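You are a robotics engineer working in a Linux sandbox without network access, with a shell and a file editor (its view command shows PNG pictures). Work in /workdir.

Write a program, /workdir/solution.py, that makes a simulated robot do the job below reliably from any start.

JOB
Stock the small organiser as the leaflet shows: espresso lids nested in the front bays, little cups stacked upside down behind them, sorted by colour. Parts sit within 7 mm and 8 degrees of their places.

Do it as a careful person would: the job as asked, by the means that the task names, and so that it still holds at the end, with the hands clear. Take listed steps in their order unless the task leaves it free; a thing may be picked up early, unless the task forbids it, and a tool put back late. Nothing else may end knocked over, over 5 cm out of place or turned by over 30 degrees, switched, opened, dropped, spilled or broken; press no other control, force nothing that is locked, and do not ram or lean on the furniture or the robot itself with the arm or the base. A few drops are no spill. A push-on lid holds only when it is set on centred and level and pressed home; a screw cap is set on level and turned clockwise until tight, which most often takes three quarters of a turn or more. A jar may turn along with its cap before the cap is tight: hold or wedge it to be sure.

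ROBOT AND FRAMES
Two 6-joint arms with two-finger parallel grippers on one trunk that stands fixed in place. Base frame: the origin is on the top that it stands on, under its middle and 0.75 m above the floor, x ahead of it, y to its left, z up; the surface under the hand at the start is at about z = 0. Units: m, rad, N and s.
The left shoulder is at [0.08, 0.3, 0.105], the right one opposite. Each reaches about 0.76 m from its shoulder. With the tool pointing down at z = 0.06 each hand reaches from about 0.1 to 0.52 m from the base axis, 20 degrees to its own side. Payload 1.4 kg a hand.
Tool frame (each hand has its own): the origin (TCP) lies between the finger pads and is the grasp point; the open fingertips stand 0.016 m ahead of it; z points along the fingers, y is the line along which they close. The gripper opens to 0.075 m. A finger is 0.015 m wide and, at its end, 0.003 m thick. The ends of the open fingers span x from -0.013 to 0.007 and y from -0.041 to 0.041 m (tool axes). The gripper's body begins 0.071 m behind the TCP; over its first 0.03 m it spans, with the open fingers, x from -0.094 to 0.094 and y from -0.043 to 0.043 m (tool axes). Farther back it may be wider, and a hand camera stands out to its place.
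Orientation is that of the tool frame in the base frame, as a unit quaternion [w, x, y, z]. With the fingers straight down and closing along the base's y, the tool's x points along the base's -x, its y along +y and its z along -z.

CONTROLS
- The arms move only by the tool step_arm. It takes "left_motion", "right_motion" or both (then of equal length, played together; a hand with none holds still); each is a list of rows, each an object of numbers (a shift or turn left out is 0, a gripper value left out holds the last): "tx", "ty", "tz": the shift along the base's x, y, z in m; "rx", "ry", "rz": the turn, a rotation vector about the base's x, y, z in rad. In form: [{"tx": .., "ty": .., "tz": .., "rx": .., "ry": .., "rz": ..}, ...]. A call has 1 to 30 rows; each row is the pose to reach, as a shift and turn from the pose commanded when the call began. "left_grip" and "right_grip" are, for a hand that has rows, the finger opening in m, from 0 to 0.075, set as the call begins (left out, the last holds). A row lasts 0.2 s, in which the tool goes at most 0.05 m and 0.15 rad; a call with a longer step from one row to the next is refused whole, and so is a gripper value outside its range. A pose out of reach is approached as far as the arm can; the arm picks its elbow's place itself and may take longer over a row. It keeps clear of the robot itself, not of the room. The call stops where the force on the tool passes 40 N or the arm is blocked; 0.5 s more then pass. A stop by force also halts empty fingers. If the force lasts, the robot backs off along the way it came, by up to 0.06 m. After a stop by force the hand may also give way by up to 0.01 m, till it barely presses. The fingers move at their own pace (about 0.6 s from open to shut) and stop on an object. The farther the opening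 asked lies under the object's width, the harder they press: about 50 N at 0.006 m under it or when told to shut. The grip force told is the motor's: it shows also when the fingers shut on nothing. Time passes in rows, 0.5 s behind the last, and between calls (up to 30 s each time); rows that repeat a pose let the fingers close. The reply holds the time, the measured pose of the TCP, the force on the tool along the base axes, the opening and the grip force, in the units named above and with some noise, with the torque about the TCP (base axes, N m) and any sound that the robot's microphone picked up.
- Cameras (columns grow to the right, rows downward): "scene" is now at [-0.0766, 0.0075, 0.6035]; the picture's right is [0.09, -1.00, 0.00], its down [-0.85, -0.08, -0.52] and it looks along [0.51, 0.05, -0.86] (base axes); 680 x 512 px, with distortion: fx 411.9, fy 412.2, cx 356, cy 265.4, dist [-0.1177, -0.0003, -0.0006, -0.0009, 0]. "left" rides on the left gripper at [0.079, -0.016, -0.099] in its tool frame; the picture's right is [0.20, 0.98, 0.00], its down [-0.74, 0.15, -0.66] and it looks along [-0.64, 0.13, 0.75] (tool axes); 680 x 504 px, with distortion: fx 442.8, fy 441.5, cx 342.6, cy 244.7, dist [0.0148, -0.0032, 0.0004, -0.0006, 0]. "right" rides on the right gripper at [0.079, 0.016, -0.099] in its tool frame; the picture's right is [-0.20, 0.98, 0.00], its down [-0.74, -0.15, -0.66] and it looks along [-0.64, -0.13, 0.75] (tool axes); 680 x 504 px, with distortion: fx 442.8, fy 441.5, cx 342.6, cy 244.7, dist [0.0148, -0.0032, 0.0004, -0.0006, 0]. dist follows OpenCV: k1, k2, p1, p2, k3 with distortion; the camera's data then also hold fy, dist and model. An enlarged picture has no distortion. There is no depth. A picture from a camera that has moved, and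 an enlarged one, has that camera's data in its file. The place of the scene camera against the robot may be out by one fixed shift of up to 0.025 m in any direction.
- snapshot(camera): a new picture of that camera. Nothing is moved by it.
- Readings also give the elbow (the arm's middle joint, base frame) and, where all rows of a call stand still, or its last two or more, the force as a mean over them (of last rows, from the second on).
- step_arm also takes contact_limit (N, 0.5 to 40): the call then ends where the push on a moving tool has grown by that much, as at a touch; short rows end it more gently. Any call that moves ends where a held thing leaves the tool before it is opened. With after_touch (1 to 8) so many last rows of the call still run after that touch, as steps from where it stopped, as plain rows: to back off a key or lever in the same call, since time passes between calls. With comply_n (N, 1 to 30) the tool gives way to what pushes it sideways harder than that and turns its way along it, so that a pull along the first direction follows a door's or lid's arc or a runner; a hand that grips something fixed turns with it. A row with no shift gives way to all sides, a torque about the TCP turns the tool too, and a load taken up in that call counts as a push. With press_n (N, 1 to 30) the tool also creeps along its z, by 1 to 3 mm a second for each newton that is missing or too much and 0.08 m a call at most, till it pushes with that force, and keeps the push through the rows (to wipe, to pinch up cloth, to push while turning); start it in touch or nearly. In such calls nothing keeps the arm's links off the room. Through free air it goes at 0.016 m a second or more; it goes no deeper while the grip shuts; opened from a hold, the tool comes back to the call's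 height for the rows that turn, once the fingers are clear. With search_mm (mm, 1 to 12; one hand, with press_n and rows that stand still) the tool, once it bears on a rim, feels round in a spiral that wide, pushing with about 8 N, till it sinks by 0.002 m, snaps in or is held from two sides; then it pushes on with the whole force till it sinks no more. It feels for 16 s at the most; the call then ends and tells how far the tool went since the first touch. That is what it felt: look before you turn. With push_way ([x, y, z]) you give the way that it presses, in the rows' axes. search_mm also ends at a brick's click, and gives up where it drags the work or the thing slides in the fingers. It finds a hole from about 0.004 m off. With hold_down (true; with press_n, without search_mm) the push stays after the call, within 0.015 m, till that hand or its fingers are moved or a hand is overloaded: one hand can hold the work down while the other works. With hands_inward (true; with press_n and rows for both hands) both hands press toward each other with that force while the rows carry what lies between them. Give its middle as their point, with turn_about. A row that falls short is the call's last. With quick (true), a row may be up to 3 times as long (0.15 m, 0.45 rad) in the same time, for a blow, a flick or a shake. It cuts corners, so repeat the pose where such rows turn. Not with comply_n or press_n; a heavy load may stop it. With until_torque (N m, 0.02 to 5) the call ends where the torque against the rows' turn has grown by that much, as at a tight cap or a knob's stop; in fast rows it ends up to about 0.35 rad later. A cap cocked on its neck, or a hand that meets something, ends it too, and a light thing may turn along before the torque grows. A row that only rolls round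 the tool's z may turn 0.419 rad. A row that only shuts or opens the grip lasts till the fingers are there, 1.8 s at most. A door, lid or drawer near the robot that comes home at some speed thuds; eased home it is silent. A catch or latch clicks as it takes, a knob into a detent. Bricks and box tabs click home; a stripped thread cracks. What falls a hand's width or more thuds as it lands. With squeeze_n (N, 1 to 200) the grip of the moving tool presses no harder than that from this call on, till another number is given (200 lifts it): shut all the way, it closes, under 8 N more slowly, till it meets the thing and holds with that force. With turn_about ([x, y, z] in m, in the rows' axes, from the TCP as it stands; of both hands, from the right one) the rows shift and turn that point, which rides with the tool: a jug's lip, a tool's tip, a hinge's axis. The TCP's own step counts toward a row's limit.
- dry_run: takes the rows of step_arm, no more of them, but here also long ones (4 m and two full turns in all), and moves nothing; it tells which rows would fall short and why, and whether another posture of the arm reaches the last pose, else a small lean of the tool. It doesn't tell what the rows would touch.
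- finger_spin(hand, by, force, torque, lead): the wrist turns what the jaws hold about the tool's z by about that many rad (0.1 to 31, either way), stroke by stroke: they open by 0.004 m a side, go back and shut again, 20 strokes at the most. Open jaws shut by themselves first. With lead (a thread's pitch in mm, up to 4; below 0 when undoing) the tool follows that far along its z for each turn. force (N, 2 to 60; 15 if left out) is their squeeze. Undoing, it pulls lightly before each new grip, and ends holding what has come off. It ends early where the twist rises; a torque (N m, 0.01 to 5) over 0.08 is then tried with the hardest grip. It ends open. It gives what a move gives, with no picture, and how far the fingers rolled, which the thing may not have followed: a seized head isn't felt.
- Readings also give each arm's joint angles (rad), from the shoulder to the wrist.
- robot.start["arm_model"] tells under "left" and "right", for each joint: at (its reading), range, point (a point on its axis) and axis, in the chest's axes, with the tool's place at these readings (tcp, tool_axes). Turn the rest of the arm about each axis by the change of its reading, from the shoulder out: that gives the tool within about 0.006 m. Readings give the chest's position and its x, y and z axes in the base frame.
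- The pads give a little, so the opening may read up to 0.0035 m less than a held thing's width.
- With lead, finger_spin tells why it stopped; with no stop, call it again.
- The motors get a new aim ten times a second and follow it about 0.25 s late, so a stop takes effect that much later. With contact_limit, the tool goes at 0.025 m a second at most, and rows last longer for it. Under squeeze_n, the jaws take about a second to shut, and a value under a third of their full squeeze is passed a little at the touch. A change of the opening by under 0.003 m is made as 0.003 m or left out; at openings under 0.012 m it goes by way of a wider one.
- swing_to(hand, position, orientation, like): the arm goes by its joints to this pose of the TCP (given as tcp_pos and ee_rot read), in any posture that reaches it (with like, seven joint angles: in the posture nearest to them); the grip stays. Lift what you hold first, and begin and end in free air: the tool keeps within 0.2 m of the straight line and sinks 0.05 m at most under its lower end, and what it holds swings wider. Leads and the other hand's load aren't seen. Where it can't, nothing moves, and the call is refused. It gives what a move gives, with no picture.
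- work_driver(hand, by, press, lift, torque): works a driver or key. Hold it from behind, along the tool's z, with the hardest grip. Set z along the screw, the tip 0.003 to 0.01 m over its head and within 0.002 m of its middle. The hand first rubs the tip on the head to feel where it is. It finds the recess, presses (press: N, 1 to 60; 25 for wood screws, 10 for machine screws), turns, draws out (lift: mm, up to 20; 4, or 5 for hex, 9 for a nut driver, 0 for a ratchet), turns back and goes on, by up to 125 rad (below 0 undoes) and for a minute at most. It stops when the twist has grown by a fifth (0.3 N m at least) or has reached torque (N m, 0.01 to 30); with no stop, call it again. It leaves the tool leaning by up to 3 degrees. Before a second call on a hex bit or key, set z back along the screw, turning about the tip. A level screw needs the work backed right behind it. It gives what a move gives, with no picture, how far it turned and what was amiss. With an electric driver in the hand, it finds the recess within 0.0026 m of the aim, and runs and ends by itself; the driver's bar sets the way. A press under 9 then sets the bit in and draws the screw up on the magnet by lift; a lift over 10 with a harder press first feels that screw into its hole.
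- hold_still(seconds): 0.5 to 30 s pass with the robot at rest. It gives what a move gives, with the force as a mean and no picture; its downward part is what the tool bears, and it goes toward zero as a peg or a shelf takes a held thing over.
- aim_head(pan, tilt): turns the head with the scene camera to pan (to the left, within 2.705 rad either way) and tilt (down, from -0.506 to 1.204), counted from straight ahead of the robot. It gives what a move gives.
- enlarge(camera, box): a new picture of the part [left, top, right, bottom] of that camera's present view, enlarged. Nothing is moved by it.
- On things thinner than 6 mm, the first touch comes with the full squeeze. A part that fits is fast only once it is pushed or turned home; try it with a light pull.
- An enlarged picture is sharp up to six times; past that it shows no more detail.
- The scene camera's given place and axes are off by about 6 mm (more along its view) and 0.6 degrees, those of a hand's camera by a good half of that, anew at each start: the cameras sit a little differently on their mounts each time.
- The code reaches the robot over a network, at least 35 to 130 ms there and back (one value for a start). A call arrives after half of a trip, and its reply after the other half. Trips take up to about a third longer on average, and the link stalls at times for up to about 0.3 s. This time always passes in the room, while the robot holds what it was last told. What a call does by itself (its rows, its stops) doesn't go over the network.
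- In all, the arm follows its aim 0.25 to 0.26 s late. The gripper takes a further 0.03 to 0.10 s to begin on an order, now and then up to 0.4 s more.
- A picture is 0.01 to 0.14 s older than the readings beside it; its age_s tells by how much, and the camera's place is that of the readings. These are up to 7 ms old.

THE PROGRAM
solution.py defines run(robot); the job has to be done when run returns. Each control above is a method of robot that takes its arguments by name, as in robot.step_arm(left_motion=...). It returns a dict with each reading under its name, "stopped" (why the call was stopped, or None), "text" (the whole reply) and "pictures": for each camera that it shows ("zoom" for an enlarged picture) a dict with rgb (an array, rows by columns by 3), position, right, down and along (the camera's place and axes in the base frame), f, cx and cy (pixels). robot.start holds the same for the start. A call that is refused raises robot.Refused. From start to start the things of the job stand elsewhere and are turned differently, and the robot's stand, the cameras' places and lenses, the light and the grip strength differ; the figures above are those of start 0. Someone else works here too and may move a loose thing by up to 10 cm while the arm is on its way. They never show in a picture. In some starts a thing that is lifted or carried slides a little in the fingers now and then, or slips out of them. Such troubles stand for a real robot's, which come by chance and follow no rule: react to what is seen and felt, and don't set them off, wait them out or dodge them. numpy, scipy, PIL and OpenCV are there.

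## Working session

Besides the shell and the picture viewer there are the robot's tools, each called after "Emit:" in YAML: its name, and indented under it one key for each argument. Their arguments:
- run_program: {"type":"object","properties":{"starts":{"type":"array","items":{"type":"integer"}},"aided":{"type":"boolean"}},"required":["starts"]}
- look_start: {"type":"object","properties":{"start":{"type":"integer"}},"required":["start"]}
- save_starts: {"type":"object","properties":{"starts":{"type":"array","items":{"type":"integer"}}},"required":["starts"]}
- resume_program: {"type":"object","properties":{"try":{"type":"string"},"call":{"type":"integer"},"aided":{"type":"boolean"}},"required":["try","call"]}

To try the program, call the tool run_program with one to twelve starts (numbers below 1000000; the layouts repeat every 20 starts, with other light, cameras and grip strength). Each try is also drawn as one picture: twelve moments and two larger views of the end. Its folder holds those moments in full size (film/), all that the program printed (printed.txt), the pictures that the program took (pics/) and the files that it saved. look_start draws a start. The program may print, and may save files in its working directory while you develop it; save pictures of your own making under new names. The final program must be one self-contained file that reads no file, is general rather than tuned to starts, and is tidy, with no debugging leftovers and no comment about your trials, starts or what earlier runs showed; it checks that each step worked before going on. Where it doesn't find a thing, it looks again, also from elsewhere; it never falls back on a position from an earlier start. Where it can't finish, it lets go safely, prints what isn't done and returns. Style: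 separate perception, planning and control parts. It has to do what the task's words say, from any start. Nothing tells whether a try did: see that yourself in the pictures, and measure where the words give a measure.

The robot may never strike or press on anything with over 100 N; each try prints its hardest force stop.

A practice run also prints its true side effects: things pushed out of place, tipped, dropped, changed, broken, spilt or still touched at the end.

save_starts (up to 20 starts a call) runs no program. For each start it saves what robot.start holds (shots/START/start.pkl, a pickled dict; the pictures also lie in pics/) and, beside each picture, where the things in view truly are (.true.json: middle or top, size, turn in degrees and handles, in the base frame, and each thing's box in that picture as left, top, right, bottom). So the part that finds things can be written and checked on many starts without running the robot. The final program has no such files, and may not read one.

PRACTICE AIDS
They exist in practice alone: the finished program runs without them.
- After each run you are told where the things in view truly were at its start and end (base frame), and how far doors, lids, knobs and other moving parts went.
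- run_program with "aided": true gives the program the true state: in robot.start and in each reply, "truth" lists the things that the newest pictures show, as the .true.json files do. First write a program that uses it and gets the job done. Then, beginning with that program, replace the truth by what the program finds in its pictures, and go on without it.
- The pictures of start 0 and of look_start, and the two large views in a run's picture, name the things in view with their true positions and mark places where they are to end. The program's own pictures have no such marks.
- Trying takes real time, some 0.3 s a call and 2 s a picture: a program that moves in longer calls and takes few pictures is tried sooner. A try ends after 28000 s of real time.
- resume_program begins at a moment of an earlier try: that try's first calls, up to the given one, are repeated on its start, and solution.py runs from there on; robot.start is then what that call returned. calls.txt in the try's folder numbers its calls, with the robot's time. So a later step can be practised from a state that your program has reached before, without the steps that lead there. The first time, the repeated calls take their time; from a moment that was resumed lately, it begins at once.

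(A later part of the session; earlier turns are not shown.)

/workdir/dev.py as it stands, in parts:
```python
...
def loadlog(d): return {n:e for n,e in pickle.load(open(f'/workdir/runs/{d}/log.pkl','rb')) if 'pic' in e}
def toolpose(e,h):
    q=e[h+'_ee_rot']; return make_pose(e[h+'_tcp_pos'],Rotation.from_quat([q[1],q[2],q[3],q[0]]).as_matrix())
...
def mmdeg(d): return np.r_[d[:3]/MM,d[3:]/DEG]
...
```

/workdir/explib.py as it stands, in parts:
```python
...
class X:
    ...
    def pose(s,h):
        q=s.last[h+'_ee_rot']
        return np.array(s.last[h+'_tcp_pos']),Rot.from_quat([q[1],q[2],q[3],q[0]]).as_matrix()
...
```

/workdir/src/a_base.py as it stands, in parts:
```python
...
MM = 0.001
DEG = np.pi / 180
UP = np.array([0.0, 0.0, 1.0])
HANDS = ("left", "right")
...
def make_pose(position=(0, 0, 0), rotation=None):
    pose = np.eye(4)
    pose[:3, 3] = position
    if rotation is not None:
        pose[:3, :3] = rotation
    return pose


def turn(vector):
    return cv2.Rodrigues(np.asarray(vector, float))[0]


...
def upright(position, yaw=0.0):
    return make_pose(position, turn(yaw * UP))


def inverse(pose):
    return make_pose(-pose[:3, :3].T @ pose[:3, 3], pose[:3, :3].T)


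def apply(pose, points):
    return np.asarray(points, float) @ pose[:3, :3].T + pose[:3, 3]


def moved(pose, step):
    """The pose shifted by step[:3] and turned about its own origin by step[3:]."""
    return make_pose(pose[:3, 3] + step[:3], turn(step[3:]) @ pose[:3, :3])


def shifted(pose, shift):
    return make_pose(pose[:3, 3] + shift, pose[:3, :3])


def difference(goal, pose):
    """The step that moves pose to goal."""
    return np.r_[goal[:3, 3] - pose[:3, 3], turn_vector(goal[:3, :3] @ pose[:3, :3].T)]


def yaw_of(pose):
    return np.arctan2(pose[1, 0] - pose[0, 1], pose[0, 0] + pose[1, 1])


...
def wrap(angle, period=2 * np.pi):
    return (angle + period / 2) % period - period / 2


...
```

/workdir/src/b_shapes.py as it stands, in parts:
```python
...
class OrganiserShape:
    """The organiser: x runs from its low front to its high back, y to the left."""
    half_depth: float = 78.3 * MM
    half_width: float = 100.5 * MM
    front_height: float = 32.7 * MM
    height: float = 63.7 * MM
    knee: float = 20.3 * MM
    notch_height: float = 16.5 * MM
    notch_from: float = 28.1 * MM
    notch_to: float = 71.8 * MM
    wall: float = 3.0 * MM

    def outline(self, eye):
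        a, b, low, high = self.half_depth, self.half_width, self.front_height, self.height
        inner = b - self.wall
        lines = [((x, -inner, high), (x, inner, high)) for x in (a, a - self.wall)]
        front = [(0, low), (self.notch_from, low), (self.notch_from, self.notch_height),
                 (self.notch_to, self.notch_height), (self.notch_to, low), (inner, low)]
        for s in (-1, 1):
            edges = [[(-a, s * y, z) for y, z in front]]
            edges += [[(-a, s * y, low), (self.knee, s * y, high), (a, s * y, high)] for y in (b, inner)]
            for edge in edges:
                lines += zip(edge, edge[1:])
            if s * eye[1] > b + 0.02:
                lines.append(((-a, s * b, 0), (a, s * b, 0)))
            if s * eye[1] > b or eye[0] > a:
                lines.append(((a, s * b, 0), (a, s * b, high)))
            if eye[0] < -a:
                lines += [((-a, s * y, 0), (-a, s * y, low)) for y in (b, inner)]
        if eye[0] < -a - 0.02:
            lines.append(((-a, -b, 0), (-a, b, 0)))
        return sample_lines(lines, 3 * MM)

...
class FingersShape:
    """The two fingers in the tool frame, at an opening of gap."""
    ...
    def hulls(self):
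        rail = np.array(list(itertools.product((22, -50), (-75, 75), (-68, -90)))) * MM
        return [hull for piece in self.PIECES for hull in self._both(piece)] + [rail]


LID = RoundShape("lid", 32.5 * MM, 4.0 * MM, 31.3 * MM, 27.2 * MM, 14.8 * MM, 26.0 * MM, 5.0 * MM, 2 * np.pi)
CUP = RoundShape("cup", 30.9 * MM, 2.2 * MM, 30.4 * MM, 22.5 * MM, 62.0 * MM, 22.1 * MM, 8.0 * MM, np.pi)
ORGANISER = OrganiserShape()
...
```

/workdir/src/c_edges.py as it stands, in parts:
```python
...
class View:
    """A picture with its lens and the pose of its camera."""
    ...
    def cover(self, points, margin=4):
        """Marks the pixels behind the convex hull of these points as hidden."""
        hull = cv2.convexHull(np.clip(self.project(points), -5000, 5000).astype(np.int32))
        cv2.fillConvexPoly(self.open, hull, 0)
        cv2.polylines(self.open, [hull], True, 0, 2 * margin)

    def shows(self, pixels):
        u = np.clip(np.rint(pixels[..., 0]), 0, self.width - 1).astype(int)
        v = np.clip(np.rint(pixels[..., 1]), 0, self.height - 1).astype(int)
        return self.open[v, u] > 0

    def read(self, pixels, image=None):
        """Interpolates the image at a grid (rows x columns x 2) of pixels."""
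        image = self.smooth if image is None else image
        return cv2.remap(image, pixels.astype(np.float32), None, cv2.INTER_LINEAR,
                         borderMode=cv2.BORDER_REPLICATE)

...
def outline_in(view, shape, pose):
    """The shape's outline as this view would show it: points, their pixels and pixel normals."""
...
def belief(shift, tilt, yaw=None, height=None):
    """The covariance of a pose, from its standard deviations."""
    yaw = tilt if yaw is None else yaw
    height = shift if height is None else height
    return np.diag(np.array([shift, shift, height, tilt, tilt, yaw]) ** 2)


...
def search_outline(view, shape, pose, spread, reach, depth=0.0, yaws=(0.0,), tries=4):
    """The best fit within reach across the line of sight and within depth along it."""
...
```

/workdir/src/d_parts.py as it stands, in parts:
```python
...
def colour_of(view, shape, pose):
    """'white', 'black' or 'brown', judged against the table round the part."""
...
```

```bash
cd /workdir && python3 -c "
import pickle,json
st=pickle.load(open('shots/11/start.pkl','rb'))
for k,v in st.items():
    if k in('pictures',): 
        for c,p in v.items(): print(c,{a:b for a,b in p.items() if a!='rgb'})
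    else: print(k,v)
"; ls shots/11 shots/11/pics; cat shots/11/pics/*scene*.true.json | head -c 5000; cat e.py; cat t1.py
```

```text
stopped None
text time_s: 0.0
left_tcp_pos: [0.3985, 0.296, 0.1231]
left_ee_rot: [-0.008, 0.0, 1.0, -0.004]
left_force: [0.8, 0.2, -0.3]
left_ft_torque: [0.02, 0.01, -0.01]
left_finger_gap: 0.0749
left_grip_force: 0.0
left_joint angles: [0.007, 0.45, 0.0, 1.283, 1.426, 1.562, 0.005]
left_elbow: [0.1951, 0.299, 0.3428]
right_tcp_pos: [0.3977, -0.297, 0.1262]
right_ee_rot: [-0.017, 0.002, 1.0, 0.003]
right_force: [0.6, 0.0, -0.1]
right_ft_torque: [0.03, 0.01, 0.01]
right_finger_gap: 0.0749
right_grip_force: 0.0
right_joint angles: [0.005, 0.464, 0.0, 1.251, 1.457, 1.566, 0.009]
right_elbow: [0.1981, -0.2988, 0.341]
chest position: [0.0001, -0.0001, 0.105]
chest axes: [[1.0, 0.0, 0.0], [0.0, 1.0, 0.0], [0.0, 0.0, 1.0]]
head pan, tilt: [0.0, 0.984]
time_s 0.0
left_tcp_pos [0.3985, 0.296, 0.1231]
left_ee_rot [-0.008, 0.0, 1.0, -0.004]
left_force [0.8, 0.2, -0.3]
left_ft_torque [0.02, 0.01, -0.01]
left_finger_gap 0.0749
left_grip_force 0.0
left_joint angles [0.007, 0.45, 0.0, 1.283, 1.426, 1.562, 0.005]
left_elbow [0.1951, 0.299, 0.3428]
right_tcp_pos [0.3977, -0.297, 0.1262]
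right_ee_rot [-0.017, 0.002, 1.0, 0.003]
right_force [0.6, 0.0, -0.1]
right_ft_torque [0.03, 0.01, 0.01]
right_finger_gap 0.0749
right_grip_force 0.0
right_joint angles [0.005, 0.464, 0.0, 1.251, 1.457, 1.566, 0.009]
right_elbow [0.1981, -0.2988, 0.341]
chest position [0.0001, -0.0001, 0.105]
chest axes [[1.0, 0.0, 0.0], [0.0, 1.0, 0.0], [0.0, 0.0, 1.0]]
head pan, tilt [0.0, 0.984]
scene {'position': array([-7.220e-02,  1.000e-04,  6.072e-01]), 'right': array([ 8.e-04, -1.e+00,  0.e+00]), 'down': array([-8.326e-01, -7.000e-04, -5.539e-01]), 'along': array([ 5.539e-01,  4.000e-04, -8.326e-01]), 'f': 412.0, 'cx': 356.0, 'cy': 265.4, 'fy': 412.3, 'dist': array([-0.1177, -0.0003, -0.0006, -0.0009,  0.    ]), 'model': 'radial', 'age_s': 0.018}
right {'position': array([ 0.3226, -0.2812,  0.2283]), 'right': array([ 2.066e-01,  9.785e-01, -9.000e-04]), 'down': array([ 0.7579, -0.1595,  0.6325]), 'along': array([ 0.6188, -0.1313, -0.7745]), 'f': 442.8, 'cx': 342.6, 'cy': 244.7, 'fy': 441.5, 'dist': array([ 0.0148, -0.0032,  0.0004, -0.0006,  0.    ]), 'model': 'radial', 'age_s': 0.041}
left {'position': array([0.321 , 0.2814, 0.2242]), 'right': array([-0.2017,  0.9794, -0.0057]), 'down': array([0.7477, 0.1578, 0.645 ]), 'along': array([ 0.6326,  0.1258, -0.7641]), 'f': 442.8, 'cx': 342.6, 'cy': 244.7, 'fy': 441.5, 'dist': array([ 0.0148, -0.0032,  0.0004, -0.0006,  0.    ]), 'model': 'radial', 'age_s': 0.031}
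arm_model {'left': {'at': [0.00681, 0.44942, 0.0, 1.28247, 1.42506, 1.56137, 0.00611], 'range': [[-2.58309, 3.01942], [-1.53589, 2.05949], [0.0, 0.0], [0.03491, 3.05433], [-1.53589, 1.53589], [0.03491, 3.10669], [-2.05949, 2.05949]], 'point': [[0.06, 0.3, -0.0409], [0.08, 0.2998, 0.0], [0.08, 0.2998, 0.0], [0.1947, 0.2991, 0.2378], [0.4462, 0.2973, 0.2577], [0.4845, 0.2971, 0.1831], [0.4445, 0.297, 0.1484]], 'axis': [[0.0, 0.0, -1.0], [0.0068, 1.0, 0.0], [0.0, 0.0, 0.0], [0.0068, 1.0, 0.0], [0.0068, 1.0, 0.0], [0.9999, -0.0068, -0.0155], [0.0156, 0.0094, 0.9998]], 'slides': [False, False, False, False, False, False, False], 'tcp': [0.3984, 0.2959, 0.0181], 'tool_axes': [[-0.9999, 0.0007, 0.0156], [0.0006, 1.0, -0.0094], [-0.0156, -0.0094, -0.9998]]}, 'right': {'at': [0.00576, 0.46478, 0.0, 1.25175, 1.45787, 1.56608, 0.0089], 'range': [[-2.58309, 3.01942], [-1.53589, 2.05949], [0.0, 0.0], [0.03491, 3.05433], [-1.53589, 1.53589], [0.03491, 3.10669], [-2.05949, 2.05949]], 'point': [[0.06, -0.3, -0.0409], [0.08, -0.2999, 0.0], [0.08, -0.2999, 0.0], [0.1983, -0.2992, 0.236], [0.4494, -0.2977, 0.2598], [0.4865, -0.2975, 0.1846], [0.4458, -0.2976, 0.1506]], 'axis': [[0.0, 0.0, 1.0], [-0.0057, 1.0, 0.0], [0.0, 0.0, 0.0], [-0.0057, 1.0, 0.0], [-0.0057, 1.0, 0.0], [-0.9994, -0.0057, 0.0328], [-0.0329, 0.0045, -0.9995]], 'slides': [False, False, False, False, False, False, False], 'tcp': [0.3976, -0.2969, 0.0211], 'tool_axes': [[-0.9995, 0.0031, 0.0329], [0.0032, 1.0, 0.0044], [-0.0329, 0.0045, -0.9995]]}}
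shots/11:
pics
start.pkl

shots/11/pics:
000_left.json
000_left.png
000_left.true.json
000_right.json
000_right.png
000_right.true.json
000_scene.json
000_scene.png
000_scene.true.json
{"time_s": 0.0, "things": [{"name": "small organiser", "centre": [0.332, 0.025, 0.033], "size": [0.201, 0.157, 0.066], "yaw": -90.0, "tilt": 0, "foot_top_z": [0.0, 0.066], "box": [265, 209, 396, 310]}, {"name": "little paper cup", "centre": [0.447, -0.138, 0.031], "size": [0.062, 0.062, 0.062], "yaw": -115.0, "tilt": 0, "foot_top_z": [0.0, 0.062], "box": [404, 186, 439, 231]}, {"name": "little paper cup", "centre": [0.437, 0.283, 0.031], "size": [0.062, 0.062, 0.062], "yaw": -45.0, "tilt": 0, "foot_top_z": [0.0, 0.062], "box": [172, 191, 212, 236]}, {"name": "little paper cup", "centre": [0.439, 0.181, 0.031], "size": [0.062, 0.062, 0.062], "yaw": -83.0, "tilt": 0, "foot_top_z": [0.0, 0.062], "box": [230, 189, 267, 234]}, {"name": "little paper cup", "centre": [0.45, -0.237, 0.031], "size": [0.062, 0.062, 0.062], "yaw": 16.0, "tilt": 0, "foot_top_z": [0.0, 0.062], "box": [457, 185, 494, 229]}, {"name": "espresso lid", "centre": [0.239, -0.187, 0.008], "size": [0.065, 0.065, 0.015], "yaw": -49.0, "tilt": 0, "foot_top_z": [0.0, 0.015], "box": [444, 299, 484, 336]}, {"name": "espresso lid", "centre": [0.332, -0.23, 0.008], "size": [0.065, 0.065, 0.015], "yaw": 33.0, "tilt": 0, "foot_top_z": [0.0, 0.015], "box": [461, 251, 499, 285]}, {"name": "espresso lid", "centre": [0.339, 0.283, 0.008], "size": [0.065, 0.065, 0.015], "yaw": 116.0, "tilt": 0, "foot_top_z": [0.0, 0.015], "box": [165, 248, 203, 282]}, {"name": "espresso lid", "centre": [0.247, 0.19, 0.008], "size": [0.065, 0.065, 0.015], "yaw": -161.0, "tilt": 0, "foot_top_z": [0.0, 0.015], "box": [208, 295, 249, 333]}, {"name": "espresso lid",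 "centre": [0.345, 0.189, 0.008], "size": [0.065, 0.065, 0.015], "yaw": -130.0, "tilt": 0, "foot_top_z": [0.0, 0.015], "box": [219, 246, 257, 279]}, {"name": "espresso lid", "centre": [0.23, 0.286, 0.008], "size": [0.065, 0.065, 0.015], "yaw": -63.0, "tilt": 0, "foot_top_z": [0.0, 0.015], "box": [147, 303, 189, 343]}, {"name": "espresso lid", "centre": [0.349, -0.138, 0.008], "size": [0.065, 0.065, 0.015], "yaw": 36.0, "tilt": 0, "foot_top_z": [0.0, 0.015], "box": [408, 244, 445, 277]}, {"name": "cup lid", "centre": [0.346, 0.387, 0.041], "size": [0.095, 0.095, 0.017], "yaw": 120.0, "tilt": 0, "foot_top_z": [0.033, 0.05], "box": [93, 228, 140, 276]}, {"name": "cup lid", "centre": [0.346, 0.387, 0.035], "size": [0.095, 0.095, 0.017], "yaw": 30.0, "tilt": 0, "foot_top_z": [0.027, 0.044], "box": [100, 233, 137, 278]}, {"name": "paper cup", "centre": [0.39, -0.42, 0.065], "size": [0.09, 0.09, 0.13], "yaw": -70.0, "tilt": 0, "foot_top_z": [0.0, 0.13], "box": [557, 174, 621, 255]}, {"name": "paper cup", "centre": [0.526, 0.387, 0.157], "size": [0.09, 0.09, 0.13], "yaw": 157.0, "tilt": 180, "foot_top_z": [0.092, 0.222]}]}def run(robot):
    x=X(robot)
    try:
        robot.aim_head(pan=0.0,tilt=0.95)
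        for h,sg in (('right',-1),('left',1)):
            x.goto(h,[0.3,sg*0.23,0.13],ori(0),it=1)
            x.goto(h,[0.13,sg*0.1,0.05+0.06],ori(-sg*45),it=1)
            x.goto(h,[0.13,sg*0.05,0.05],ori(-sg*70),it=1)
            for g in (0.075,0.05,0.025,0.0):
                x.rel(h,[0,0,0],grip=g,hold=2); x.snap(h,f'{h}_g{int(g*1000)}')
                if g in (0.075,0.025): x.snap(h,f'{h}_gz{int(g*1000)}',[180,120,520,372])
            x.rel(h,[0,0,0.07],grip=0.075)
            x.goto(h,[0.22,sg*0.0,0.13],ori(-sg*30),it=1); x.snap(h,f'{h}_o1')
            x.goto(h,[0.25,0.025+sg*0.05,0.10],ori(0),it=1); x.snap(h,f'{h}_o2')
            x.goto(h,[0.30,0.025+sg*0.13,0.12],ori(-sg*70),it=1); x.snap(h,f'{h}_o3')
            x.goto(h,[0.30,0.025+sg*0.10,0.09],ori(-sg*80,25),it=1); x.snap(h,f'{h}_o4')
            x.goto(h,[0.30,0.025+sg*0.13,0.12],ori(-sg*30),it=1)
            if sg<0:
                x.goto(h,[0.31,-0.2,0.06],ori(0,0),it=1); x.snap(h,f'{h}_p1')
                x.goto(h,[0.27,-0.19,0.05],ori(0,25),it=1); x.snap(h,f'{h}_p2');  x.snap(h,f'{h}_p2z',[190,30,530,282])
                x.goto(h,[0.3,-0.19,0.12],ori(0,0),it=1)
                x.goto(h,[0.42,-0.19,0.11],ori(10,10),it=1); x.snap(h,f'{h}_p3')
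                x.goto(h,[0.40,-0.138,0.085],ori(10,20),it=1); x.snap(h,f'{h}_p4')
                x.goto(h,[0.30,-0.2,0.13],ori(0,0),it=1)
                x.goto(h,[0.14,-0.45,0.15],ori(-60,10),it=1)
            else:
                x.goto(h,[0.30,0.25,0.11],ori(0,0),it=1)
                x.goto(h,[0.26,0.27,0.09],ori(70,0),it=1); x.snap(h,f'{h}_p1')
                x.goto(h,[0.33,0.26,0.07],ori(80,10),it=1); x.snap(h,f'{h}_p2')
                x.goto(h,[0.33,0.24,0.12],ori(80,10),it=1)
                x.goto(h,[0.42,0.24,0.11],ori(60,15),it=1); x.snap(h,f'{h}_p3')
                x.goto(h,[0.25,0.24,0.13],ori(0,0),it=1)
                x.goto(h,[0.12,0.47,0.15],ori(60,10),it=1)
        x.snap('scene','parked'); x.snap('scene','big',[40,100,280,330]); x.snap('scene','rgt',[440,100,680,330])
    finally: x.save()
from dev import *
import time
ims=[]
for s in map(int,sys.argv[1:]):
    st=pickle.load(open(f'shots/{s}/start.pkl','rb')); v=View(st['pictures']['scene'])
    t=json.load(open(f'shots/{s}/pics/000_scene.true.json'))['things']
    t0=time.time(); f=find_organiser(v); t1=time.time()
    o=[x for x in t if x['name']=='small organiser'][0]; true=upright(o['centre'][:2]+[0],(o['yaw']+90)*DEG)
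    v.pose=true@inverse(f.pose)@v.pose
    v.cover(apply(true,ORGANISER.hull()),2)
    c=round_things(v); t2=time.time()
    good=[];bad=[];hit=set()
    for sh,ft in c:
        d=[(np.hypot(*(ft.pose[:2,3]-x['centre'][:2])),k) for k,x in enumerate(t) if x['name']=={'lid':'espresso lid','cup':'little paper cup'}[sh.name]]
        if min(d)[0]<0.008: good.append((ft.merit,colour_of(v,sh,ft.pose),sh,ft)); hit.add(min(d)[1])
        else: bad.append((round(ft.merit,2),sh.name,int(ft.pose[0,3]*1000),int(ft.pose[1,3]*1000)))
    print(s,'org %.2f'%f.support,mmdeg(difference(f.pose,true)),'t %.1f %.1f'%(t1-t0,t2-t1),len(hit),' '.join('%.2f%s'%(g[0],str(g[1])[:2]) for g in good[-4:]),bad[:3],len(bad))
    for g in good: v.cover(apply(g[3].pose,g[2].hull()),3)
    H=clutter_heights(v,true)
    im=v.read(v.project(np.dstack([GRID,0*H])),v.rgb); im=255*(im/255)**.6; im[...,0]=np.maximum(im[...,0],H/0.15*255)
    ims.append(cv2.resize(im.astype(np.uint8)[::-1,::-1].copy(),None,fx=1.3,fy=1.3))
sheet(ims,cols=4)
```

View /workdir/start0/pics/000_scene.png

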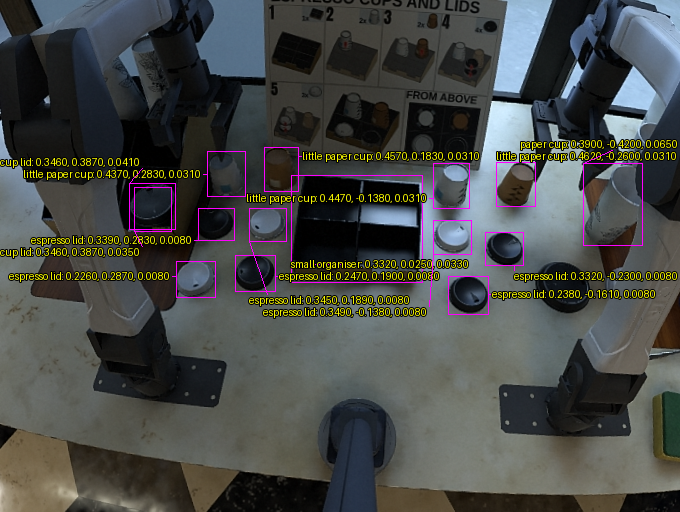

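```bash
cd /workdir && cat > src/f_arm_model.py <<'EOF'
# =============================================================================
# Planning: the arm's kinematics, and how far its readings are out
# =============================================================================

def tool_pose(position, yaw, lean):
    """Fingers down and closing level, their tips leaning by lean toward the heading yaw."""
    return make_pose(position, turn(yaw * UP) @ turn((0, -lean, 0)) @ np.diag([-1.0, 1.0, -1.0]))


def all_moved(poses, steps):
    result = poses.copy()
    result[:, :3, 3] += steps[:, :3]
    result[:, :3, :3] = Rotation.from_rotvec(steps[:, 3:]).as_matrix() @ poses[:, :3, :3]
    return result


class ArmModel:
    """Tells joints from tool poses, and learns from pictures where the tool truly is for a reading.

    The error is taken to come from offsets and sag of the joints and from a shift of the whole arm against
    the table as the scene camera has it. All methods take stacks of poses or joint angles.
    """
    SPREADS = np.r_[np.array([1.5, 1.5, 2, 3, 3, 3]) * DEG, np.array([3, 3, 15, 15]) * DEG,
                    np.full(3, 15 * MM), np.full(3, 0.6 * DEG)]
    SCATTER = belief(3 * MM, 0.6 * DEG)

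    def __init__(self, model, chest):
        self.used = np.flatnonzero(np.any(model["axis"], axis=1))
        self.rest, self.limits, axes, points = (np.array(model[key])[self.used]
                                                for key in ("at", "range", "axis", "point"))
        self.axes, self.points = axes / np.linalg.norm(axes, axis=1, keepdims=True), points + chest
        self.tool = make_pose(np.add(model["tcp"], chest),
                              Rotation.from_matrix(np.transpose(model["tool_axes"])).as_matrix())
        self.foot = self.points[0, :2]
        self.errors, self.spread = np.zeros(len(self.SPREADS)), np.diag(self.SPREADS ** 2)

    def heading(self, position):
        return np.arctan2(position[..., 1] - self.foot[1], position[..., 0] - self.foot[0])

    def forward(self, joints):
        """Tool poses as they would be read, and their Jacobians."""
        poses, axes, points = np.tile(np.eye(4), (len(joints), 1, 1)), [], []
        for axis, point, angles in zip(self.axes, self.points, (joints - self.rest).T):
            axes.append(poses[:, :3, :3] @ axis)
            points.append(poses[:, :3, :3] @ point + poses[:, :3, 3])
            link = np.tile(np.eye(4), (len(joints), 1, 1))
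            link[:, :3, :3] = Rotation.from_rotvec(np.outer(angles, axis)).as_matrix()
            link[:, :3, 3] = point - link[:, :3, :3] @ point
            poses = poses @ link
        poses, axes, points = poses @ self.tool, np.stack(axes, 2), np.stack(points, 2)
        return poses, np.concatenate([np.cross(axes, poses[:, :3, 3:] - points, axis=1), axes], 1)

    def _effects(self, joints):
        """How each of the errors moves the tool."""
        poses, jacobians = self.forward(joints)
        to_weight = apply(poses, (-0.03, 0, -0.1)) - poses[:, :3, 3]
        levers = jacobians[:, 2] + np.cross(jacobians[:, 3:], to_weight[:, :, None], axis=1)[:, 2]
        whole = np.tile(np.eye(6), (len(joints), 1, 1))
        whole[:, :3, 3:] = np.cross(np.eye(3)[None], (poses[:, :3, 3] - self.points[0])[:, :, None], axis=1)
        return np.concatenate([jacobians, (jacobians * levers[:, None])[:, :, 1:5], whole], 2)

    def true_pose(self, reading, joints):
        return moved(reading, self._effects(joints[None])[0] @ self.errors)

    def doubt(self, joints):
        """The covariance of the true pose."""
        effects = self._effects(joints[None])[0]
        return effects @ self.spread @ effects.T + self.SCATTER

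    def learn(self, joints, step, spread):
        """Takes in that the tool lay by step (with covariance spread) from where it was believed to be."""
        effects = self._effects(joints[None])[0]
        gain = self.spread @ effects.T @ np.linalg.inv(self.doubt(joints) + spread)
        self.errors += gain @ step
        self.spread -= gain @ effects @ self.spread

    def solve(self, goals, margin=0.0):
        """For true tool poses: the poses to be read there, the joints, and whether the arm gets there."""
        joints = np.tile(self.rest, (len(goals), 1))
        heading = self.heading(apply(goals, (-0.044, 0, -0.165)))
        roll = wrap(np.arctan2(-goals[:, 0, 1], goals[:, 1, 1]) - heading)
        joints[:, 0], joints[:, 5] = heading * np.sign(self.axes[0, 2]), roll * np.sign(self.axes[5, 2])
        weights, readings = np.array([1, 1, 1, 0.2, 0.2, 0.2]), goals
        for count in range(16):
            joints = np.clip(joints, self.limits[:, 0] + margin, self.limits[:, 1] - margin)
            if count in (5, 10):
                readings = all_moved(goals, -self._effects(joints) @ self.errors)
            poses, jacobians = self.forward(joints)
            turns = Rotation.from_matrix(readings[:, :3, :3] @ poses[:, :3, :3].transpose(0, 2, 1)).as_rotvec()
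            lacking, jacobians = np.c_[readings[:, :3, 3] - poses[:, :3, 3], turns] * weights, jacobians * weights[:, None]
            transposed = jacobians.transpose(0, 2, 1)
            steps = np.linalg.solve(transposed @ jacobians + 1e-4 * np.eye(6), transposed @ lacking[..., None])[..., 0]
            joints = joints + steps / np.maximum(np.abs(steps).max(1, keepdims=True) / 0.5, 1)
        return readings, joints, np.linalg.norm(lacking, axis=1) < 1 * MM


EOF
python3 - <<'EOF'
import re
s=open('/workdir/src/a_base.py').read()
s=s.replace('''    return np.asarray(points, float) @ pose[:3, :3].T + pose[:3, 3]
''','''    """Points carried by a pose; with a stack of poses, one result for each."""
    points = np.asarray(points, float)
    if pose.ndim == 3 and points.ndim == 2:
        return points @ pose[:, :3, :3].transpose(0, 2, 1) + pose[:, None, :3, 3]
    return points @ np.swapaxes(pose[..., :3, :3], -1, -2) + pose[..., :3, 3]
''')
open('/workdir/src/a_base.py','w').write(s)
EOF
cat > t2.py <<'EOF'
from dev import *
import time
L=loadlog('004_start11'); st=pickle.load(open('runs/004_start11/log.pkl','rb'))[0][1]
T=st['truth']; T=T if isinstance(T,list) else T['things']
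t=json.load(open('shots/11/pics/000_scene.true.json'))['things']
things=[({'small organiser':ORGANISER,'espresso lid':LID,'little paper cup':CUP}[x['name']],upright(x['centre'][:2]+[0],(x['yaw']+90)*DEG)) for x in t if x['name'] in('small organiser','espresso lid','little paper cup')]
for h in HANDS:
    m=ArmModel(st['arm_model'][h],np.array(st['chest position']))
    mount=inverse(toolpose(st,h))@View(st['pictures'][h]).pose
    v=View(L[h+'_g75']['pic'],mount); f=search_outline(v,FingersShape(L[h+'_g75'][h+'_finger_gap']),np.eye(4),belief(0.003,0.3*DEG),0.008,0.004)
    print(h,mmdeg(difference(f.pose,np.eye(4))),f.support); mount=inverse(f.pose)@mount
    for n,e in L.items():
        if not n.startswith(h) or '_g' in n or n.endswith('z'): continue
        q=np.array(e[h+'_joint angles'])[m.used]; rd=toolpose(e,h)
        print(n,'fk',mmdeg(difference(m.forward(q[None])[0][0],rd)), 'ik',(m.solve(m.true_pose(rd,q)[None])[1][0]-q)/DEG)
        for sh,P in things:
            tool=m.true_pose(rd,q); v=View(e['pic'],tool@mount)
            for hull in FingersShape(e[h+'_finger_gap']).hulls(): v.cover(apply(tool,hull))
            _,px,_=outline_in(v,sh,P)
            if v.shows(px).mean()<0.7 or np.linalg.norm(P[:3,3]-v.eye)>0.33: continue
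            f=search_outline(v,sh,P,belief(0.02,6*DEG),0.025,0.015,yaws=(0,) if sh is not ORGANISER else np.array([-4,0,4])*DEG)
            if f.support<0.5: continue
            A=np.eye(6); r=tool[:3,3]-P[:3,3]; A[:3,3:]=-np.cross(np.eye(3),r).T*-1
            A[:3,3:]=np.cross(np.eye(3),r).T
            S=f.spread*4+belief(0.001,0.1*DEG,yaw=0.5*DEG if sh is ORGANISER else 1.0)
            step=A@difference(P,f.pose)
            print('   ',getattr(sh,'name','org'),'%.2f'%f.support,mmdeg(difference(P,f.pose)),'sd',np.sqrt(np.diag(f.spread))/U)
            m.learn(q,step,A@S@A.T)
    print(m.errors[:10]/DEG,m.errors[10:]/U)
G=np.array([tool_pose((0.3,0.1,0.05),y*DEG,l*DEG) for y in range(0,360,5) for l in range(0,40,1)])
t0=time.time(); r=m.solve(G); print(time.time()-t0,len(G),r[2].mean())
EOF
python3 t2.py
```

```text
left [ 3.32 -0.11 -1.01 -0.11 -0.02  0.11] 0.8830994424803162
left_o1 fk [ 0.24  0.19  0.21 -0.04 -0.06  0.12] ik [ 0.05  0.08 -0.05  0.04 -0.03 -0.07]
    org 0.79 [-11.43   5.95 -10.35  -0.22   1.3    3.6 ] sd [0.13 0.07 0.12 0.17 0.12 0.09]
    lid 0.90 [-1.69  1.19  6.32  0.27 -0.41 -0.  ] sd [0.46 0.97 0.96 0.64 0.67 6.  ]
left_o2 fk [ 0.35 -0.13 -0.31 -0.11  0.02  0.11] ik [ 0.08 -0.01 -0.06  0.14  0.09 -0.03]
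    lid 0.83 [-0.33 -2.25  4.    0.88 -0.66 -0.02] sd [0.28 0.52 0.65 0.62 0.61 6.  ]
left_o3 fk [ 0.39 -0.02  0.03  0.04 -0.05 -0.02] ik [ 0.   -0.06  0.07 -0.   -0.06  0.03]
    cup 0.87 [ 1.87 -2.17  5.23 -1.43 -1.23 -0.01] sd [0.45 0.17 0.47 0.29 0.37 6.  ]
    lid 0.69 [ 0.26 -1.55  4.46 -4.19  4.04 -0.  ] sd [0.42 0.18 0.7  0.9  1.01 5.97]
left_o4 fk [ 0.3  -0.11  0.12 -0.04 -0.07  0.  ] ik [ 0.01  0.01  0.01  0.06 -0.    0.01]
    org 0.70 [ 0.77 -0.53 -3.42 -0.27  0.19  0.28] sd [0.17 0.17 0.13 0.05 0.12 0.09]
left_p1 fk [ 0.48 -0.28 -0.09 -0.1   0.03 -0.09] ik [-0.01 -0.15  0.08  0.04  0.1   0.09]
    lid 0.74 [ 1.3  -5.28  4.87 -0.49  1.59 -0.  ] sd [0.36 0.34 0.66 0.8  0.81 6.  ]
    lid 0.71 [ 1.26 -3.07  3.18 -3.97  3.59  0.01] sd [0.15 0.38 0.58 0.95 0.91 5.97]
left_p2 fk [ 0.38 -0.43  0.32  0.06 -0.01  0.06] ik [-0.12 -0.08  0.16 -0.11 -0.06 -0.19]
    lid 0.67 [ 0.14 -2.11  2.17 -0.64 -0.35 -0.01] sd [0.12 0.39 0.48 0.62 0.69 6.  ]
    lid 0.69 [ 0.58 -2.46  1.6  -0.29  1.68 -0.02] sd [0.4  0.42 0.51 0.6  0.56 5.99]
left_p3 fk [ 0.02  0.17 -0.44 -0.05  0.05  0.14] ik [ 0.06 -0.05 -0.04  0.02  0.06 -0.08]
    cup 0.82 [-1.82 -2.03  1.83 -1.16  0.16 -0.03] sd [0.18 0.3  0.37 0.33 0.25 6.  ]
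    lid 0.72 [-0.26 -1.69  1.85 -0.5  -0.75 -0.  ] sd [0.21 0.45 0.56 0.59 0.6  6.  ]
[-0.29  0.29 -0.29  0.63 -2.68  3.3  -0.86 -0.15 -0.4  -3.93] [ 1.04  3.86 -2.6   0.17 -1.06  0.05]
right [-2.89  0.42  3.97  0.08 -0.06 -0.07] 0.8546302217325251
right_o1 fk [ 0.01 -0.66  0.11  0.   -0.08  0.04] ik [ 0.02  0.18 -0.21  0.08 -0.06  0.06]
right_o2 fk [-0.01 -0.2   0.2   0.   -0.01  0.06] ik [ 0.01  0.04 -0.01 -0.02 -0.    0.07]
right_o3 fk [ 0.03  0.01 -0.16 -0.1   0.03 -0.05] ik [-0.02 -0.1   0.07 -0.06 -0.05 -0.07]
    cup 0.78 [ 1.75 18.12 12.84  1.24 -3.74  0.  ] sd [0.54 0.17 0.72 0.5  0.45 5.99]
right_o4 fk [ 0.32 -0.38  0.08 -0.03 -0.02  0.11] ik [ 0.08 -0.03  0.06 -0.09  0.04  0.2 ]
    org 0.67 [ 3.34 -1.8  -3.83  0.28 -2.24  0.5 ] sd [0.16 0.17 0.13 0.05 0.13 0.1 ]
right_p1 fk [ 0.01  0.01 -0.03 -0.02  0.05  0.06] ik [-0.01 -0.07  0.06 -0.05 -0.01  0.05]
    lid 0.93 [ 3.03  0.92  0.7   0.33 -1.18 -0.  ] sd [0.37 0.21 0.47 0.63 0.53 6.  ]
    lid 0.67 [-1.28 -0.03  4.29  0.56  2.11 -0.01] sd [0.49 0.2  0.51 0.69 0.76 6.  ]
right_p2 fk [ 0.58 -0.27  0.35  0.02 -0.13  0.07] ik [0.12 0.05 0.   0.1  0.03 0.2 ]
    cup 0.71 [-9.61 -3.08  3.89 -0.95  1.48  0.  ] sd [1.49 0.38 0.3  0.53 0.56 6.  ]
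    lid 0.86 [ 0.41  1.17  0.94  1.04 -0.49 -0.01] sd [0.81 0.31 0.43 0.49 0.42 6.  ]
    lid 0.69 [-0.21 -0.13  1.93  0.82  0.59  0.01] sd [1.21 0.22 0.58 0.59 0.48 6.  ]
right_p3 fk [ 0.11  0.39 -0.07  0.12 -0.06 -0.01] ik [-0.    0.03 -0.06  0.12  0.09 -0.03]
    cup 0.84 [ 1.84  0.19 -0.64 -0.04  0.66  0.01] sd [0.29 0.19 0.4  0.24 0.28 6.  ]
    cup 0.82 [ 2.44  1.17 -1.69  0.29 -0.3   0.03] sd [0.3  0.18 0.41 0.23 0.29 6.  ]
right_p4 fk [ 0.35 -0.15 -0.03  0.02 -0.03  0.01] ik [ 0.05 -0.03  0.02  0.04  0.03  0.06]
    cup 0.78 [-1.72  0.13 -0.41  0.36  0.9   0.01] sd [0.35 0.18 0.25 0.26 0.31 6.  ]
    cup 0.83 [ 0.11  0.76 -0.48 -0.22 -0.71 -0.01] sd [0.33 0.24 0.23 0.25 0.28 6.  ]
[ 0.23 -0.38 -0.36 -3.46  1.21 -1.24 -0.54 -0.49 -1.39 -3.37] [-19.12   2.96   0.63  -0.03  -0.32   0.04]
0.35361313819885254 2880 0.5114583333333333
```

```bash
cd /workdir && python3 - <<'EOF'
s=open('/workdir/src/b_shapes.py').read()
s=s.replace('''    front_height: float = 32.7 * MM
    height: float = 63.7 * MM
''','''    foot: float = 2.4 * MM
    front_height: float = 35.1 * MM
    height: float = 66.1 * MM
''').replace("16.5 * MM","18.9 * MM")
s=s.replace("lines.append(((-a, s * b, 0), (a, s * b, 0)))","lines.append(((-a, s * b, self.foot), (a, s * b, self.foot)))")
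s=s.replace("lines.append(((a, s * b, 0), (a, s * b, high)))","lines.append(((a, s * b, self.foot), (a, s * b, high)))")
s=s.replace("[((-a, s * y, 0), (-a, s * y, low))","[((-a, s * y, self.foot), (-a, s * y, low))")
s=s.replace("lines.append(((-a, -b, 0), (-a, b, 0)))","lines.append(((-a, -b, self.foot), (-a, b, self.foot)))")
open('/workdir/src/b_shapes.py','w').write(s)
s=open('/workdir/src/f_arm_model.py').read()
s=s.rstrip('\n')+'''

    def way(self, start, end, count):
        """True poses from start to end that turn the joints evenly and climb evenly."""
        joints = self.solve(np.array([start, end]))[1]
        joints = np.linspace(joints[0], joints[1], count)
        poses = all_moved(self.forward(joints)[0], self._effects(joints) @ self.errors)
        poses[:, 2, 3] = np.linspace(start[2, 3], end[2, 3], count)
        poses[0], poses[-1] = start, end
        return poses


'''
open('/workdir/src/f_arm_model.py','w').write(s)
EOF
cat > src/h_control.py <<'EOF'
# =============================================================================
# Control: one arm with its gripper and camera
# =============================================================================

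OPEN = 75 * MM
ROW_KEYS = ("tx", "ty", "tz", "rx", "ry", "rz")


class Trouble(Exception):
    """A step did not work out; the table has to be looked at afresh."""


class Arm:
    def __init__(self, robot, name):
        self.robot, self.name, self.state = robot, name, robot.start
        self.side = 1 if name == "left" else -1
        self.model = ArmModel(robot.start["arm_model"][name], robot.start["chest position"])
        self.mount = inverse(self.reading) @ View(robot.start["pictures"][name]).pose

    @property
    def reading(self):
        w, x, y, z = self.state[f"{self.name}_ee_rot"]
        return make_pose(self.state[f"{self.name}_tcp_pos"], Rotation.from_quat([x, y, z, w]).as_matrix())

    @property
    def joints(self):
        return np.array(self.state[f"{self.name}_joint angles"])[self.model.used]

    @property
    def pose(self):
        """Where the tool is believed to be truly."""
        return self.model.true_pose(self.reading, self.joints)

    @property
    def gap(self):
        return self.state[f"{self.name}_finger_gap"]

    def _step(self, steps, grip=None, **options):
        options[f"{self.name}_motion"] = [dict(zip(ROW_KEYS, map(float, step))) for step in steps]
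        if grip is not None:
            options[f"{self.name}_grip"] = float(np.clip(grip, 0, OPEN))
        self.state = self.robot.step_arm(**options)
        return self.state["stopped"]

    def follow(self, goals, pace=0.03, **options):
        """Moves through these true poses, pace metres a row; returns why it stopped early, or None."""
        corners = [self.reading, *self.model.solve(np.array(goals))[0]]
        steps = np.array([difference(b, a) for a, b in zip(corners, corners[1:])])
        lengths = np.maximum(np.linalg.norm(steps[:, :3], axis=1) / pace, np.linalg.norm(steps[:, 3:], axis=1) / 0.14)
        marks = np.r_[0, np.cumsum(lengths + 1e-9)]
        places = np.interp(np.linspace(0, marks[-1], int(marks[-1]) + 2)[1:], marks, np.arange(len(marks)))
        legs = np.minimum(places.astype(int), len(steps) - 1)
        rows = [moved(corners[leg], (place - leg) * steps[leg]) for leg, place in zip(legs, places)]
        origin = corners[0]
        for first in range(0, len(rows), 20):
            batch = rows[first:first + 20]
            stopped = self._step([difference(row, origin) for row in batch], **options)
            if stopped:
                return stopped
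            origin = batch[-1]
        return None

    def off(self, goal):
        """How far the tool is from a true pose: metres and radians."""
        step = difference(goal, self.pose)
        return np.linalg.norm(step[:3]), np.linalg.norm(step[3:])

    def settle(self, goal, within=1.0 * MM, tries=3):
        """Works off what the soft joints leave of the way to goal."""
        for _ in range(tries):
            shift, angle = self.off(goal)
            if shift < within and angle < 0.6 * DEG * within / MM:
                return
            self.follow([goal])

    def grip(self, opening, **options):
        self._step([np.zeros(6)], opening, **options)

    def view(self):
        """A new picture of the hand's camera, with the fingers masked."""
        view = View(self.robot.snapshot(camera=self.name)["pictures"][self.name], self.pose @ self.mount)
        for hull in FingersShape(self.gap).hulls():
            view.cover(apply(self.pose, hull))
        return view

    def find_mount(self):
        """Measures the camera's true place on the gripper from how it sees the fingers."""
        view = View(self.robot.snapshot(camera=self.name)["pictures"][self.name], self.mount)
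        fit = search_outline(view, FingersShape(self.gap), np.eye(4), belief(3 * MM, 0.3 * DEG), 8 * MM, 4 * MM)
        if fit.support > 0.6:
            self.mount = inverse(fit.pose) @ self.mount
        return fit.support > 0.6

    def locate(self, view, shape, pose, reach=0.0, yaw_known=False):
        """Finds a thing that stands upright near pose, and learns from that where the tool is.

        Returns the thing's pose as the tool now has it, or None. The view's pose is brought up to date.
        """
        tool, carry = self.pose, np.eye(6)
        carry[:3, 3:] = np.cross(np.eye(3), pose[:3, 3] - tool[:3, 3])
        doubt = carry @ self.model.doubt(self.joints) @ carry.T
        reach = np.clip(reach + 2.5 * np.sqrt(np.diag(doubt)[:3].max()), 0.01, 0.06)
        yaws = np.array([0, -4, 4]) * DEG if shape is ORGANISER else (0.0,)
        spread = 2 * doubt + belief(reach / 2, 0.0, yaw=3 * DEG, height=0.0)
        fit = search_outline(view, shape, pose, spread, reach, min(reach / 2, 0.016), yaws)
        self.last_fit = fit
        if fit.merit < 0.4:
            return None
        in_tool = inverse(tool) @ fit.pose
        noise = 4 * fit.spread + belief(2 * MM, 0.1 * DEG, yaw=0.5 * DEG if yaw_known else 1.0, height=0.5 * MM)
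        back = np.linalg.inv(carry)
        self.model.learn(self.joints, back @ difference(pose, fit.pose), back @ noise @ back.T)
        view.pose = self.pose @ self.mount
        return self.pose @ in_tool


EOF
cat > rec.py <<'EOF'


# ---- dev recording
import pickle as _pk, time as _tm
class Rec:
    def __init__(s,robot):
        s._r=robot; s.start=robot.start; s.Refused=robot.Refused; s.log=[('start',{},robot.start)]; s.last=robot.start; s.truth=robot.start.get('truth')
    def __getattr__(s,n):
        f=getattr(s._r,n)
        def g(**a):
            r=f(**a); s.log.append((n,a,r))
            if r.get('truth'): s.truth=r['truth']
            return r
        return g
    def save(s): _pk.dump(s.log,open('log.pkl','wb'))
np.set_printoptions(precision=1,suppress=True,linewidth=170)
def md(d): return np.r_[d[:3]/MM,d[3:]/DEG]
EOF
cat > e.py <<'EOF'
def run(robot):
    r=Rec(robot)
    try: test(r)
    finally: r.save()
def test(r):
    L,R=Arm(r,'left'),Arm(r,'right')
    P=lambda x,y,z,yaw=0,lean=0: tool_pose((x,y,z),yaw*DEG,lean*DEG)
    def rep(t,goal=None):
        s=R.state; print(len(r.log)-1,t,'pos',R.pose[:3,3]/MM,'err',None if goal is None else md(difference(R.pose,goal)),'F',s['right_force'],'gap',round(R.gap/MM,1),s['right_grip_force'],s['stopped'],'t',s['time_s'])
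    def go(a,g): a.follow(a.model.way(a.pose,g,12)[1:])
    def truth(tag):
        r.snapshot(camera='scene')
        T=r.truth if isinstance(r.truth,list) else r.truth['things']
        for x in T:
            if x['name'] in('small organiser','espresso lid','little paper cup') and abs(x['centre'][1]-0.025)<0.105: print('   TRUTH',tag,x['name'],x['centre'],x['yaw'],x['tilt'],x['foot_top_z'])
    L.follow([P(0.3,0.27,0.15)]); go(L,P(0.12,0.47,0.15,60,10))
    R.follow([P(0.3,-0.27,0.15)]); go(R,P(0.15,-0.08,0.10,50,0)); go(R,P(0.14,-0.06,0.07,70,0))
    print('mount',R.find_mount())
    org=upright((0.332,0.025,0))
    for g in (P(0.25,-0.04,0.12,20,15),P(0.29,-0.09,0.12,70,15)):
        go(R,g); v=R.view(); o=R.locate(v,ORGANISER,org,yaw_known=True); print('org',R.last_fit.support,None if o is None else md(difference(o,org)))
    def standoff(G,d): return G@make_pose((0.3*d,0,-d))
    def cycle(shape,pos,lean,dest,yp,yq,sq):
        part=upright((*pos,0))
        tip=36*MM if shape is CUP else 0.0
        def grasp(p,yaw):
            G=tool_pose(p[:3,3],yaw*DEG,lean*DEG)
            low=apply(G,[(6*MM,0,16*MM),(-6*MM,0,16*MM)])[:,2].min()
            G=shifted(G,(tip+p[2,3]-low)*UP)
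            c=apply(G,(2.5*MM,0,16*MM)) if shape is LID else apply(G,(0,0,10*MM))
            return shifted(G,np.r_[(p[:3,3]-c)[:2],0])
        G=grasp(part,yp); S=standoff(G,0.075)
        go(R,shifted(S,(0.13-S[2,3])*UP if S[2,3]<0.13 else 0*UP)); R.follow([S],grip=OPEN)
        for d in (0.025,0.0):
            v=R.view(); p=R.locate(v,shape,part); print('  look',R.last_fit.support,R.last_fit.seen,None if p is None else md(difference(p,part)),colour_of(v,shape,p))
            part=upright(p[:3,3]); G=grasp(part,yp)
            if d: g=shifted(G,d*UP); R.follow([g]); rep('hover',g); R.settle(g); rep('hover',g)
        R.follow([shifted(G,0.006*UP)],pace=0.01); rep('down',G)
        R.follow([G],pace=0.005); rep('down',G)
        if shape is LID:
            for k in range(3):
                R._step([np.r_[0,0,-0.002,0,0,0]]); rep('press',G)
        R.view()
        R.grip(0.0,squeeze_n=sq); rep('grip',G); R.view()
        held=inverse(G)@part
        for k in range(2): R._step([np.r_[0,0,0.005,0,0,0]]); rep('rise',G)
        up=shifted(G,(0.085 if shape is CUP else 0.075)*UP)
        R.follow([up]); rep('up',up)
        def inhand(held):
            v=R.view(); f=search_outline(v,shape,R.pose@held,belief(0.004,2*DEG),0.006,0.0); h=inverse(R.pose)@f.pose
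            print('  inhand',round(f.support,2),round(f.seen,2),md(difference(f.pose,R.pose@held))); return h,v
        held,_=inhand(held)
        def goal(o):
            D=upright(apply(o,dest),yaw_of(R.pose@held)+(yq-yp)*DEG if 0 else (yq-yp)*DEG)
            return D@inverse(held)
        Q=goal(org); A=shifted(Q,(up[2,3]-Q[2,3])*UP); go(R,A); rep('above',A)
        held,v=inhand(held); v.cover(apply(R.pose@held,shape.hull()))
        o=R.locate(v,ORGANISER,org,yaw_known=True); print('  org',R.last_fit.support,R.last_fit.seen,None if o is None else md(difference(o,org)))
        o=upright(o[:3,3],yaw_of(o)); Q=goal(o)
        g=shifted(Q,0.062*UP if shape is CUP else 0.03*UP); R.follow([g],pace=0.015); R.settle(g); rep('over',g)
        held,v=inhand(held); v.cover(apply(R.pose@held,shape.hull()))
        o2=R.locate(v,ORGANISER,o,yaw_known=True); print('  org',R.last_fit.support,R.last_fit.seen,None if o2 is None else md(difference(o2,o)))
        if o2 is not None: Q=goal(upright(o2[:3,3],yaw_of(o2)))
        R.follow([shifted(Q,0.02*UP)],pace=0.01); rep('in',Q)
        R.follow([shifted(Q,0.008*UP)],pace=0.005); rep('in',Q)
        for k in range(6): R._step([np.r_[0,0,-0.002,0,0,0]]); rep('in',Q)
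        inhand(held); truth('held')
        R.grip(R.gap+(0.005 if shape is LID else 0.012)); rep('open',Q); truth('open')
        R.follow([shifted(R.pose,0.05*UP)],pace=0.015); rep('out',Q); R.view(); 
        R.follow([shifted(R.pose,(0.125-R.pose[2,3])*UP)]); R.view(); truth('left')
    cycle(CUP,(0.447,-0.138),22,(38.2*MM,-49.5*MM,3*MM),10,20,8)
    cycle(CUP,(0.45,-0.237),22,(38.2*MM,-49.5*MM,11*MM),10,20,8)
    cycle(LID,(0.239,-0.187),15,(-38.2*MM,-49.5*MM,3*MM),-41,0,10)
    cycle(LID,(0.332,-0.23),15,(-38.2*MM,-49.5*MM,8*MM),20,0,10)
    cycle(LID,(0.349,-0.138),15,(-38.2*MM,-49.5*MM,13*MM),40,0,10)
EOF
cat src/*.py rec.py e.py > solution.py; python3 -c "import ast;ast.parse(open('solution.py').read())"
```

```text
(no output)
```

Emit:
run_program:
  starts: [11]
  aided: true

```text
start 11: the program crashed; ended at 19 s after 13 calls; force stops 0; side effects: none; picture: runs/005_start11/film.png
truly, at the start (base frame, m): small organiser middle [0.332, 0.025, 0.033], turned -90.0 degrees; little paper cup middle [0.447, -0.138, 0.031], turned -115.0 degrees; little paper cup middle [0.437, 0.283, 0.031], turned -45.0 degrees; little paper cup middle [0.439, 0.181, 0.031], turned -83.0 degrees; little paper cup middle [0.45, -0.237, 0.031], turned 16.0 degrees; espresso lid middle [0.239, -0.187, 0.008], turned -49.0 degrees; espresso lid middle [0.332, -0.23, 0.008], turned 33.0 degrees; espresso lid middle [0.339, 0.283, 0.008], turned 116.0 degrees; espresso lid middle [0.247, 0.19, 0.008], turned -161.0 degrees; espresso lid middle [0.345, 0.189, 0.008], turned -130.0 degrees; espresso lid middle [0.23, 0.286, 0.008], turned -63.0 degrees; espresso lid middle [0.349, -0.138, 0.008], turned 36.0 degrees; cup lid middle [0.346,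 0.387, 0.041], turned 120.0 degrees; cup lid middle [0.346, 0.387, 0.035], turned 30.0 degrees; paper cup middle [0.39, -0.42, 0.065], turned -70.0 degrees; paper cup middle [0.526, 0.387, 0.157], turned 157.0 degrees
truly, at the end (base frame, m): small organiser middle [0.332, 0.025, 0.033], turned -90.0 degrees; little paper cup middle [0.447, -0.138, 0.031], turned -115.0 degrees; little paper cup middle [0.437, 0.283, 0.031], turned -45.0 degrees; little paper cup middle [0.439, 0.181, 0.031], turned -83.0 degrees; little paper cup middle [0.45, -0.237, 0.031], turned 16.0 degrees; espresso lid middle [0.239, -0.187, 0.008], turned -49.0 degrees; espresso lid middle [0.332, -0.23, 0.008], turned 33.0 degrees; espresso lid middle [0.339, 0.283, 0.008], turned 116.0 degrees; espresso lid middle [0.247, 0.19, 0.008], turned -161.0 degrees; espresso lid middle [0.345, 0.189, 0.008], turned -130.0 degrees; espresso lid middle [0.23, 0.286, 0.008], turned -63.0 degrees; espresso lid middle [0.349, -0.138, 0.008], turned 36.0 degrees; cup lid middle [0.265, -0.325, 0.009], turned 10.0 degrees; organiser leaflet middle [0.625, -0.078, 0.133], turned -90.0 degrees; cup lid middle [0.346, 0.387, 0.041], turned 120.0 degrees; paper cup middle [0.39, -0.42, 0.065], turned -70.0 degrees
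mount True
org 0.7975677201132605 [14.7 11.5 15.8  0.   0.1 -0.1]
org 0.47468347467199407 [-7.7  6.  16.7 -1.1 -0.7 -1.2]
Traceback (most recent call last):
  File "solution.py", line 845, in run
    try: test(r)
         ~~~~^^^
  File "solution.py", line 913, in test
    cycle(CUP,(0.447,-0.138),22,(38.2*MM,-49.5*MM,3*MM),10,20,8)
    ~~~~~^^^^^^^^^^^^^^^^^^^^^^^^^^^^^^^^^^^^^^^^^^^^^^^^^^^^^^^
  File "solution.py", line 877, in cycle
    v=R.view(); p=R.locate(v,shape,part); print('  look',R.last_fit.support,R.last_fit.seen,None if p is None else md(difference(p,part)),colour_of(v,shape,p))
                                                                                                                                          ~~~~~~~~~^^^^^^^^^^^
  File "solution.py", line 446, in colour_of
    own, own_shown = colours_at(view, pose, *wall)
                     ~~~~~~~~~~^^^^^^^^^^^^^^^^^^^
  File "solution.py", line 424, in colours_at
    points = apply(pose, points)
  File "solution.py", line 52, in apply
    if pose.ndim == 3 and points.ndim == 2:
       ^^^^^^^^^
AttributeError: 'NoneType' object has no attribute 'ndim'
```

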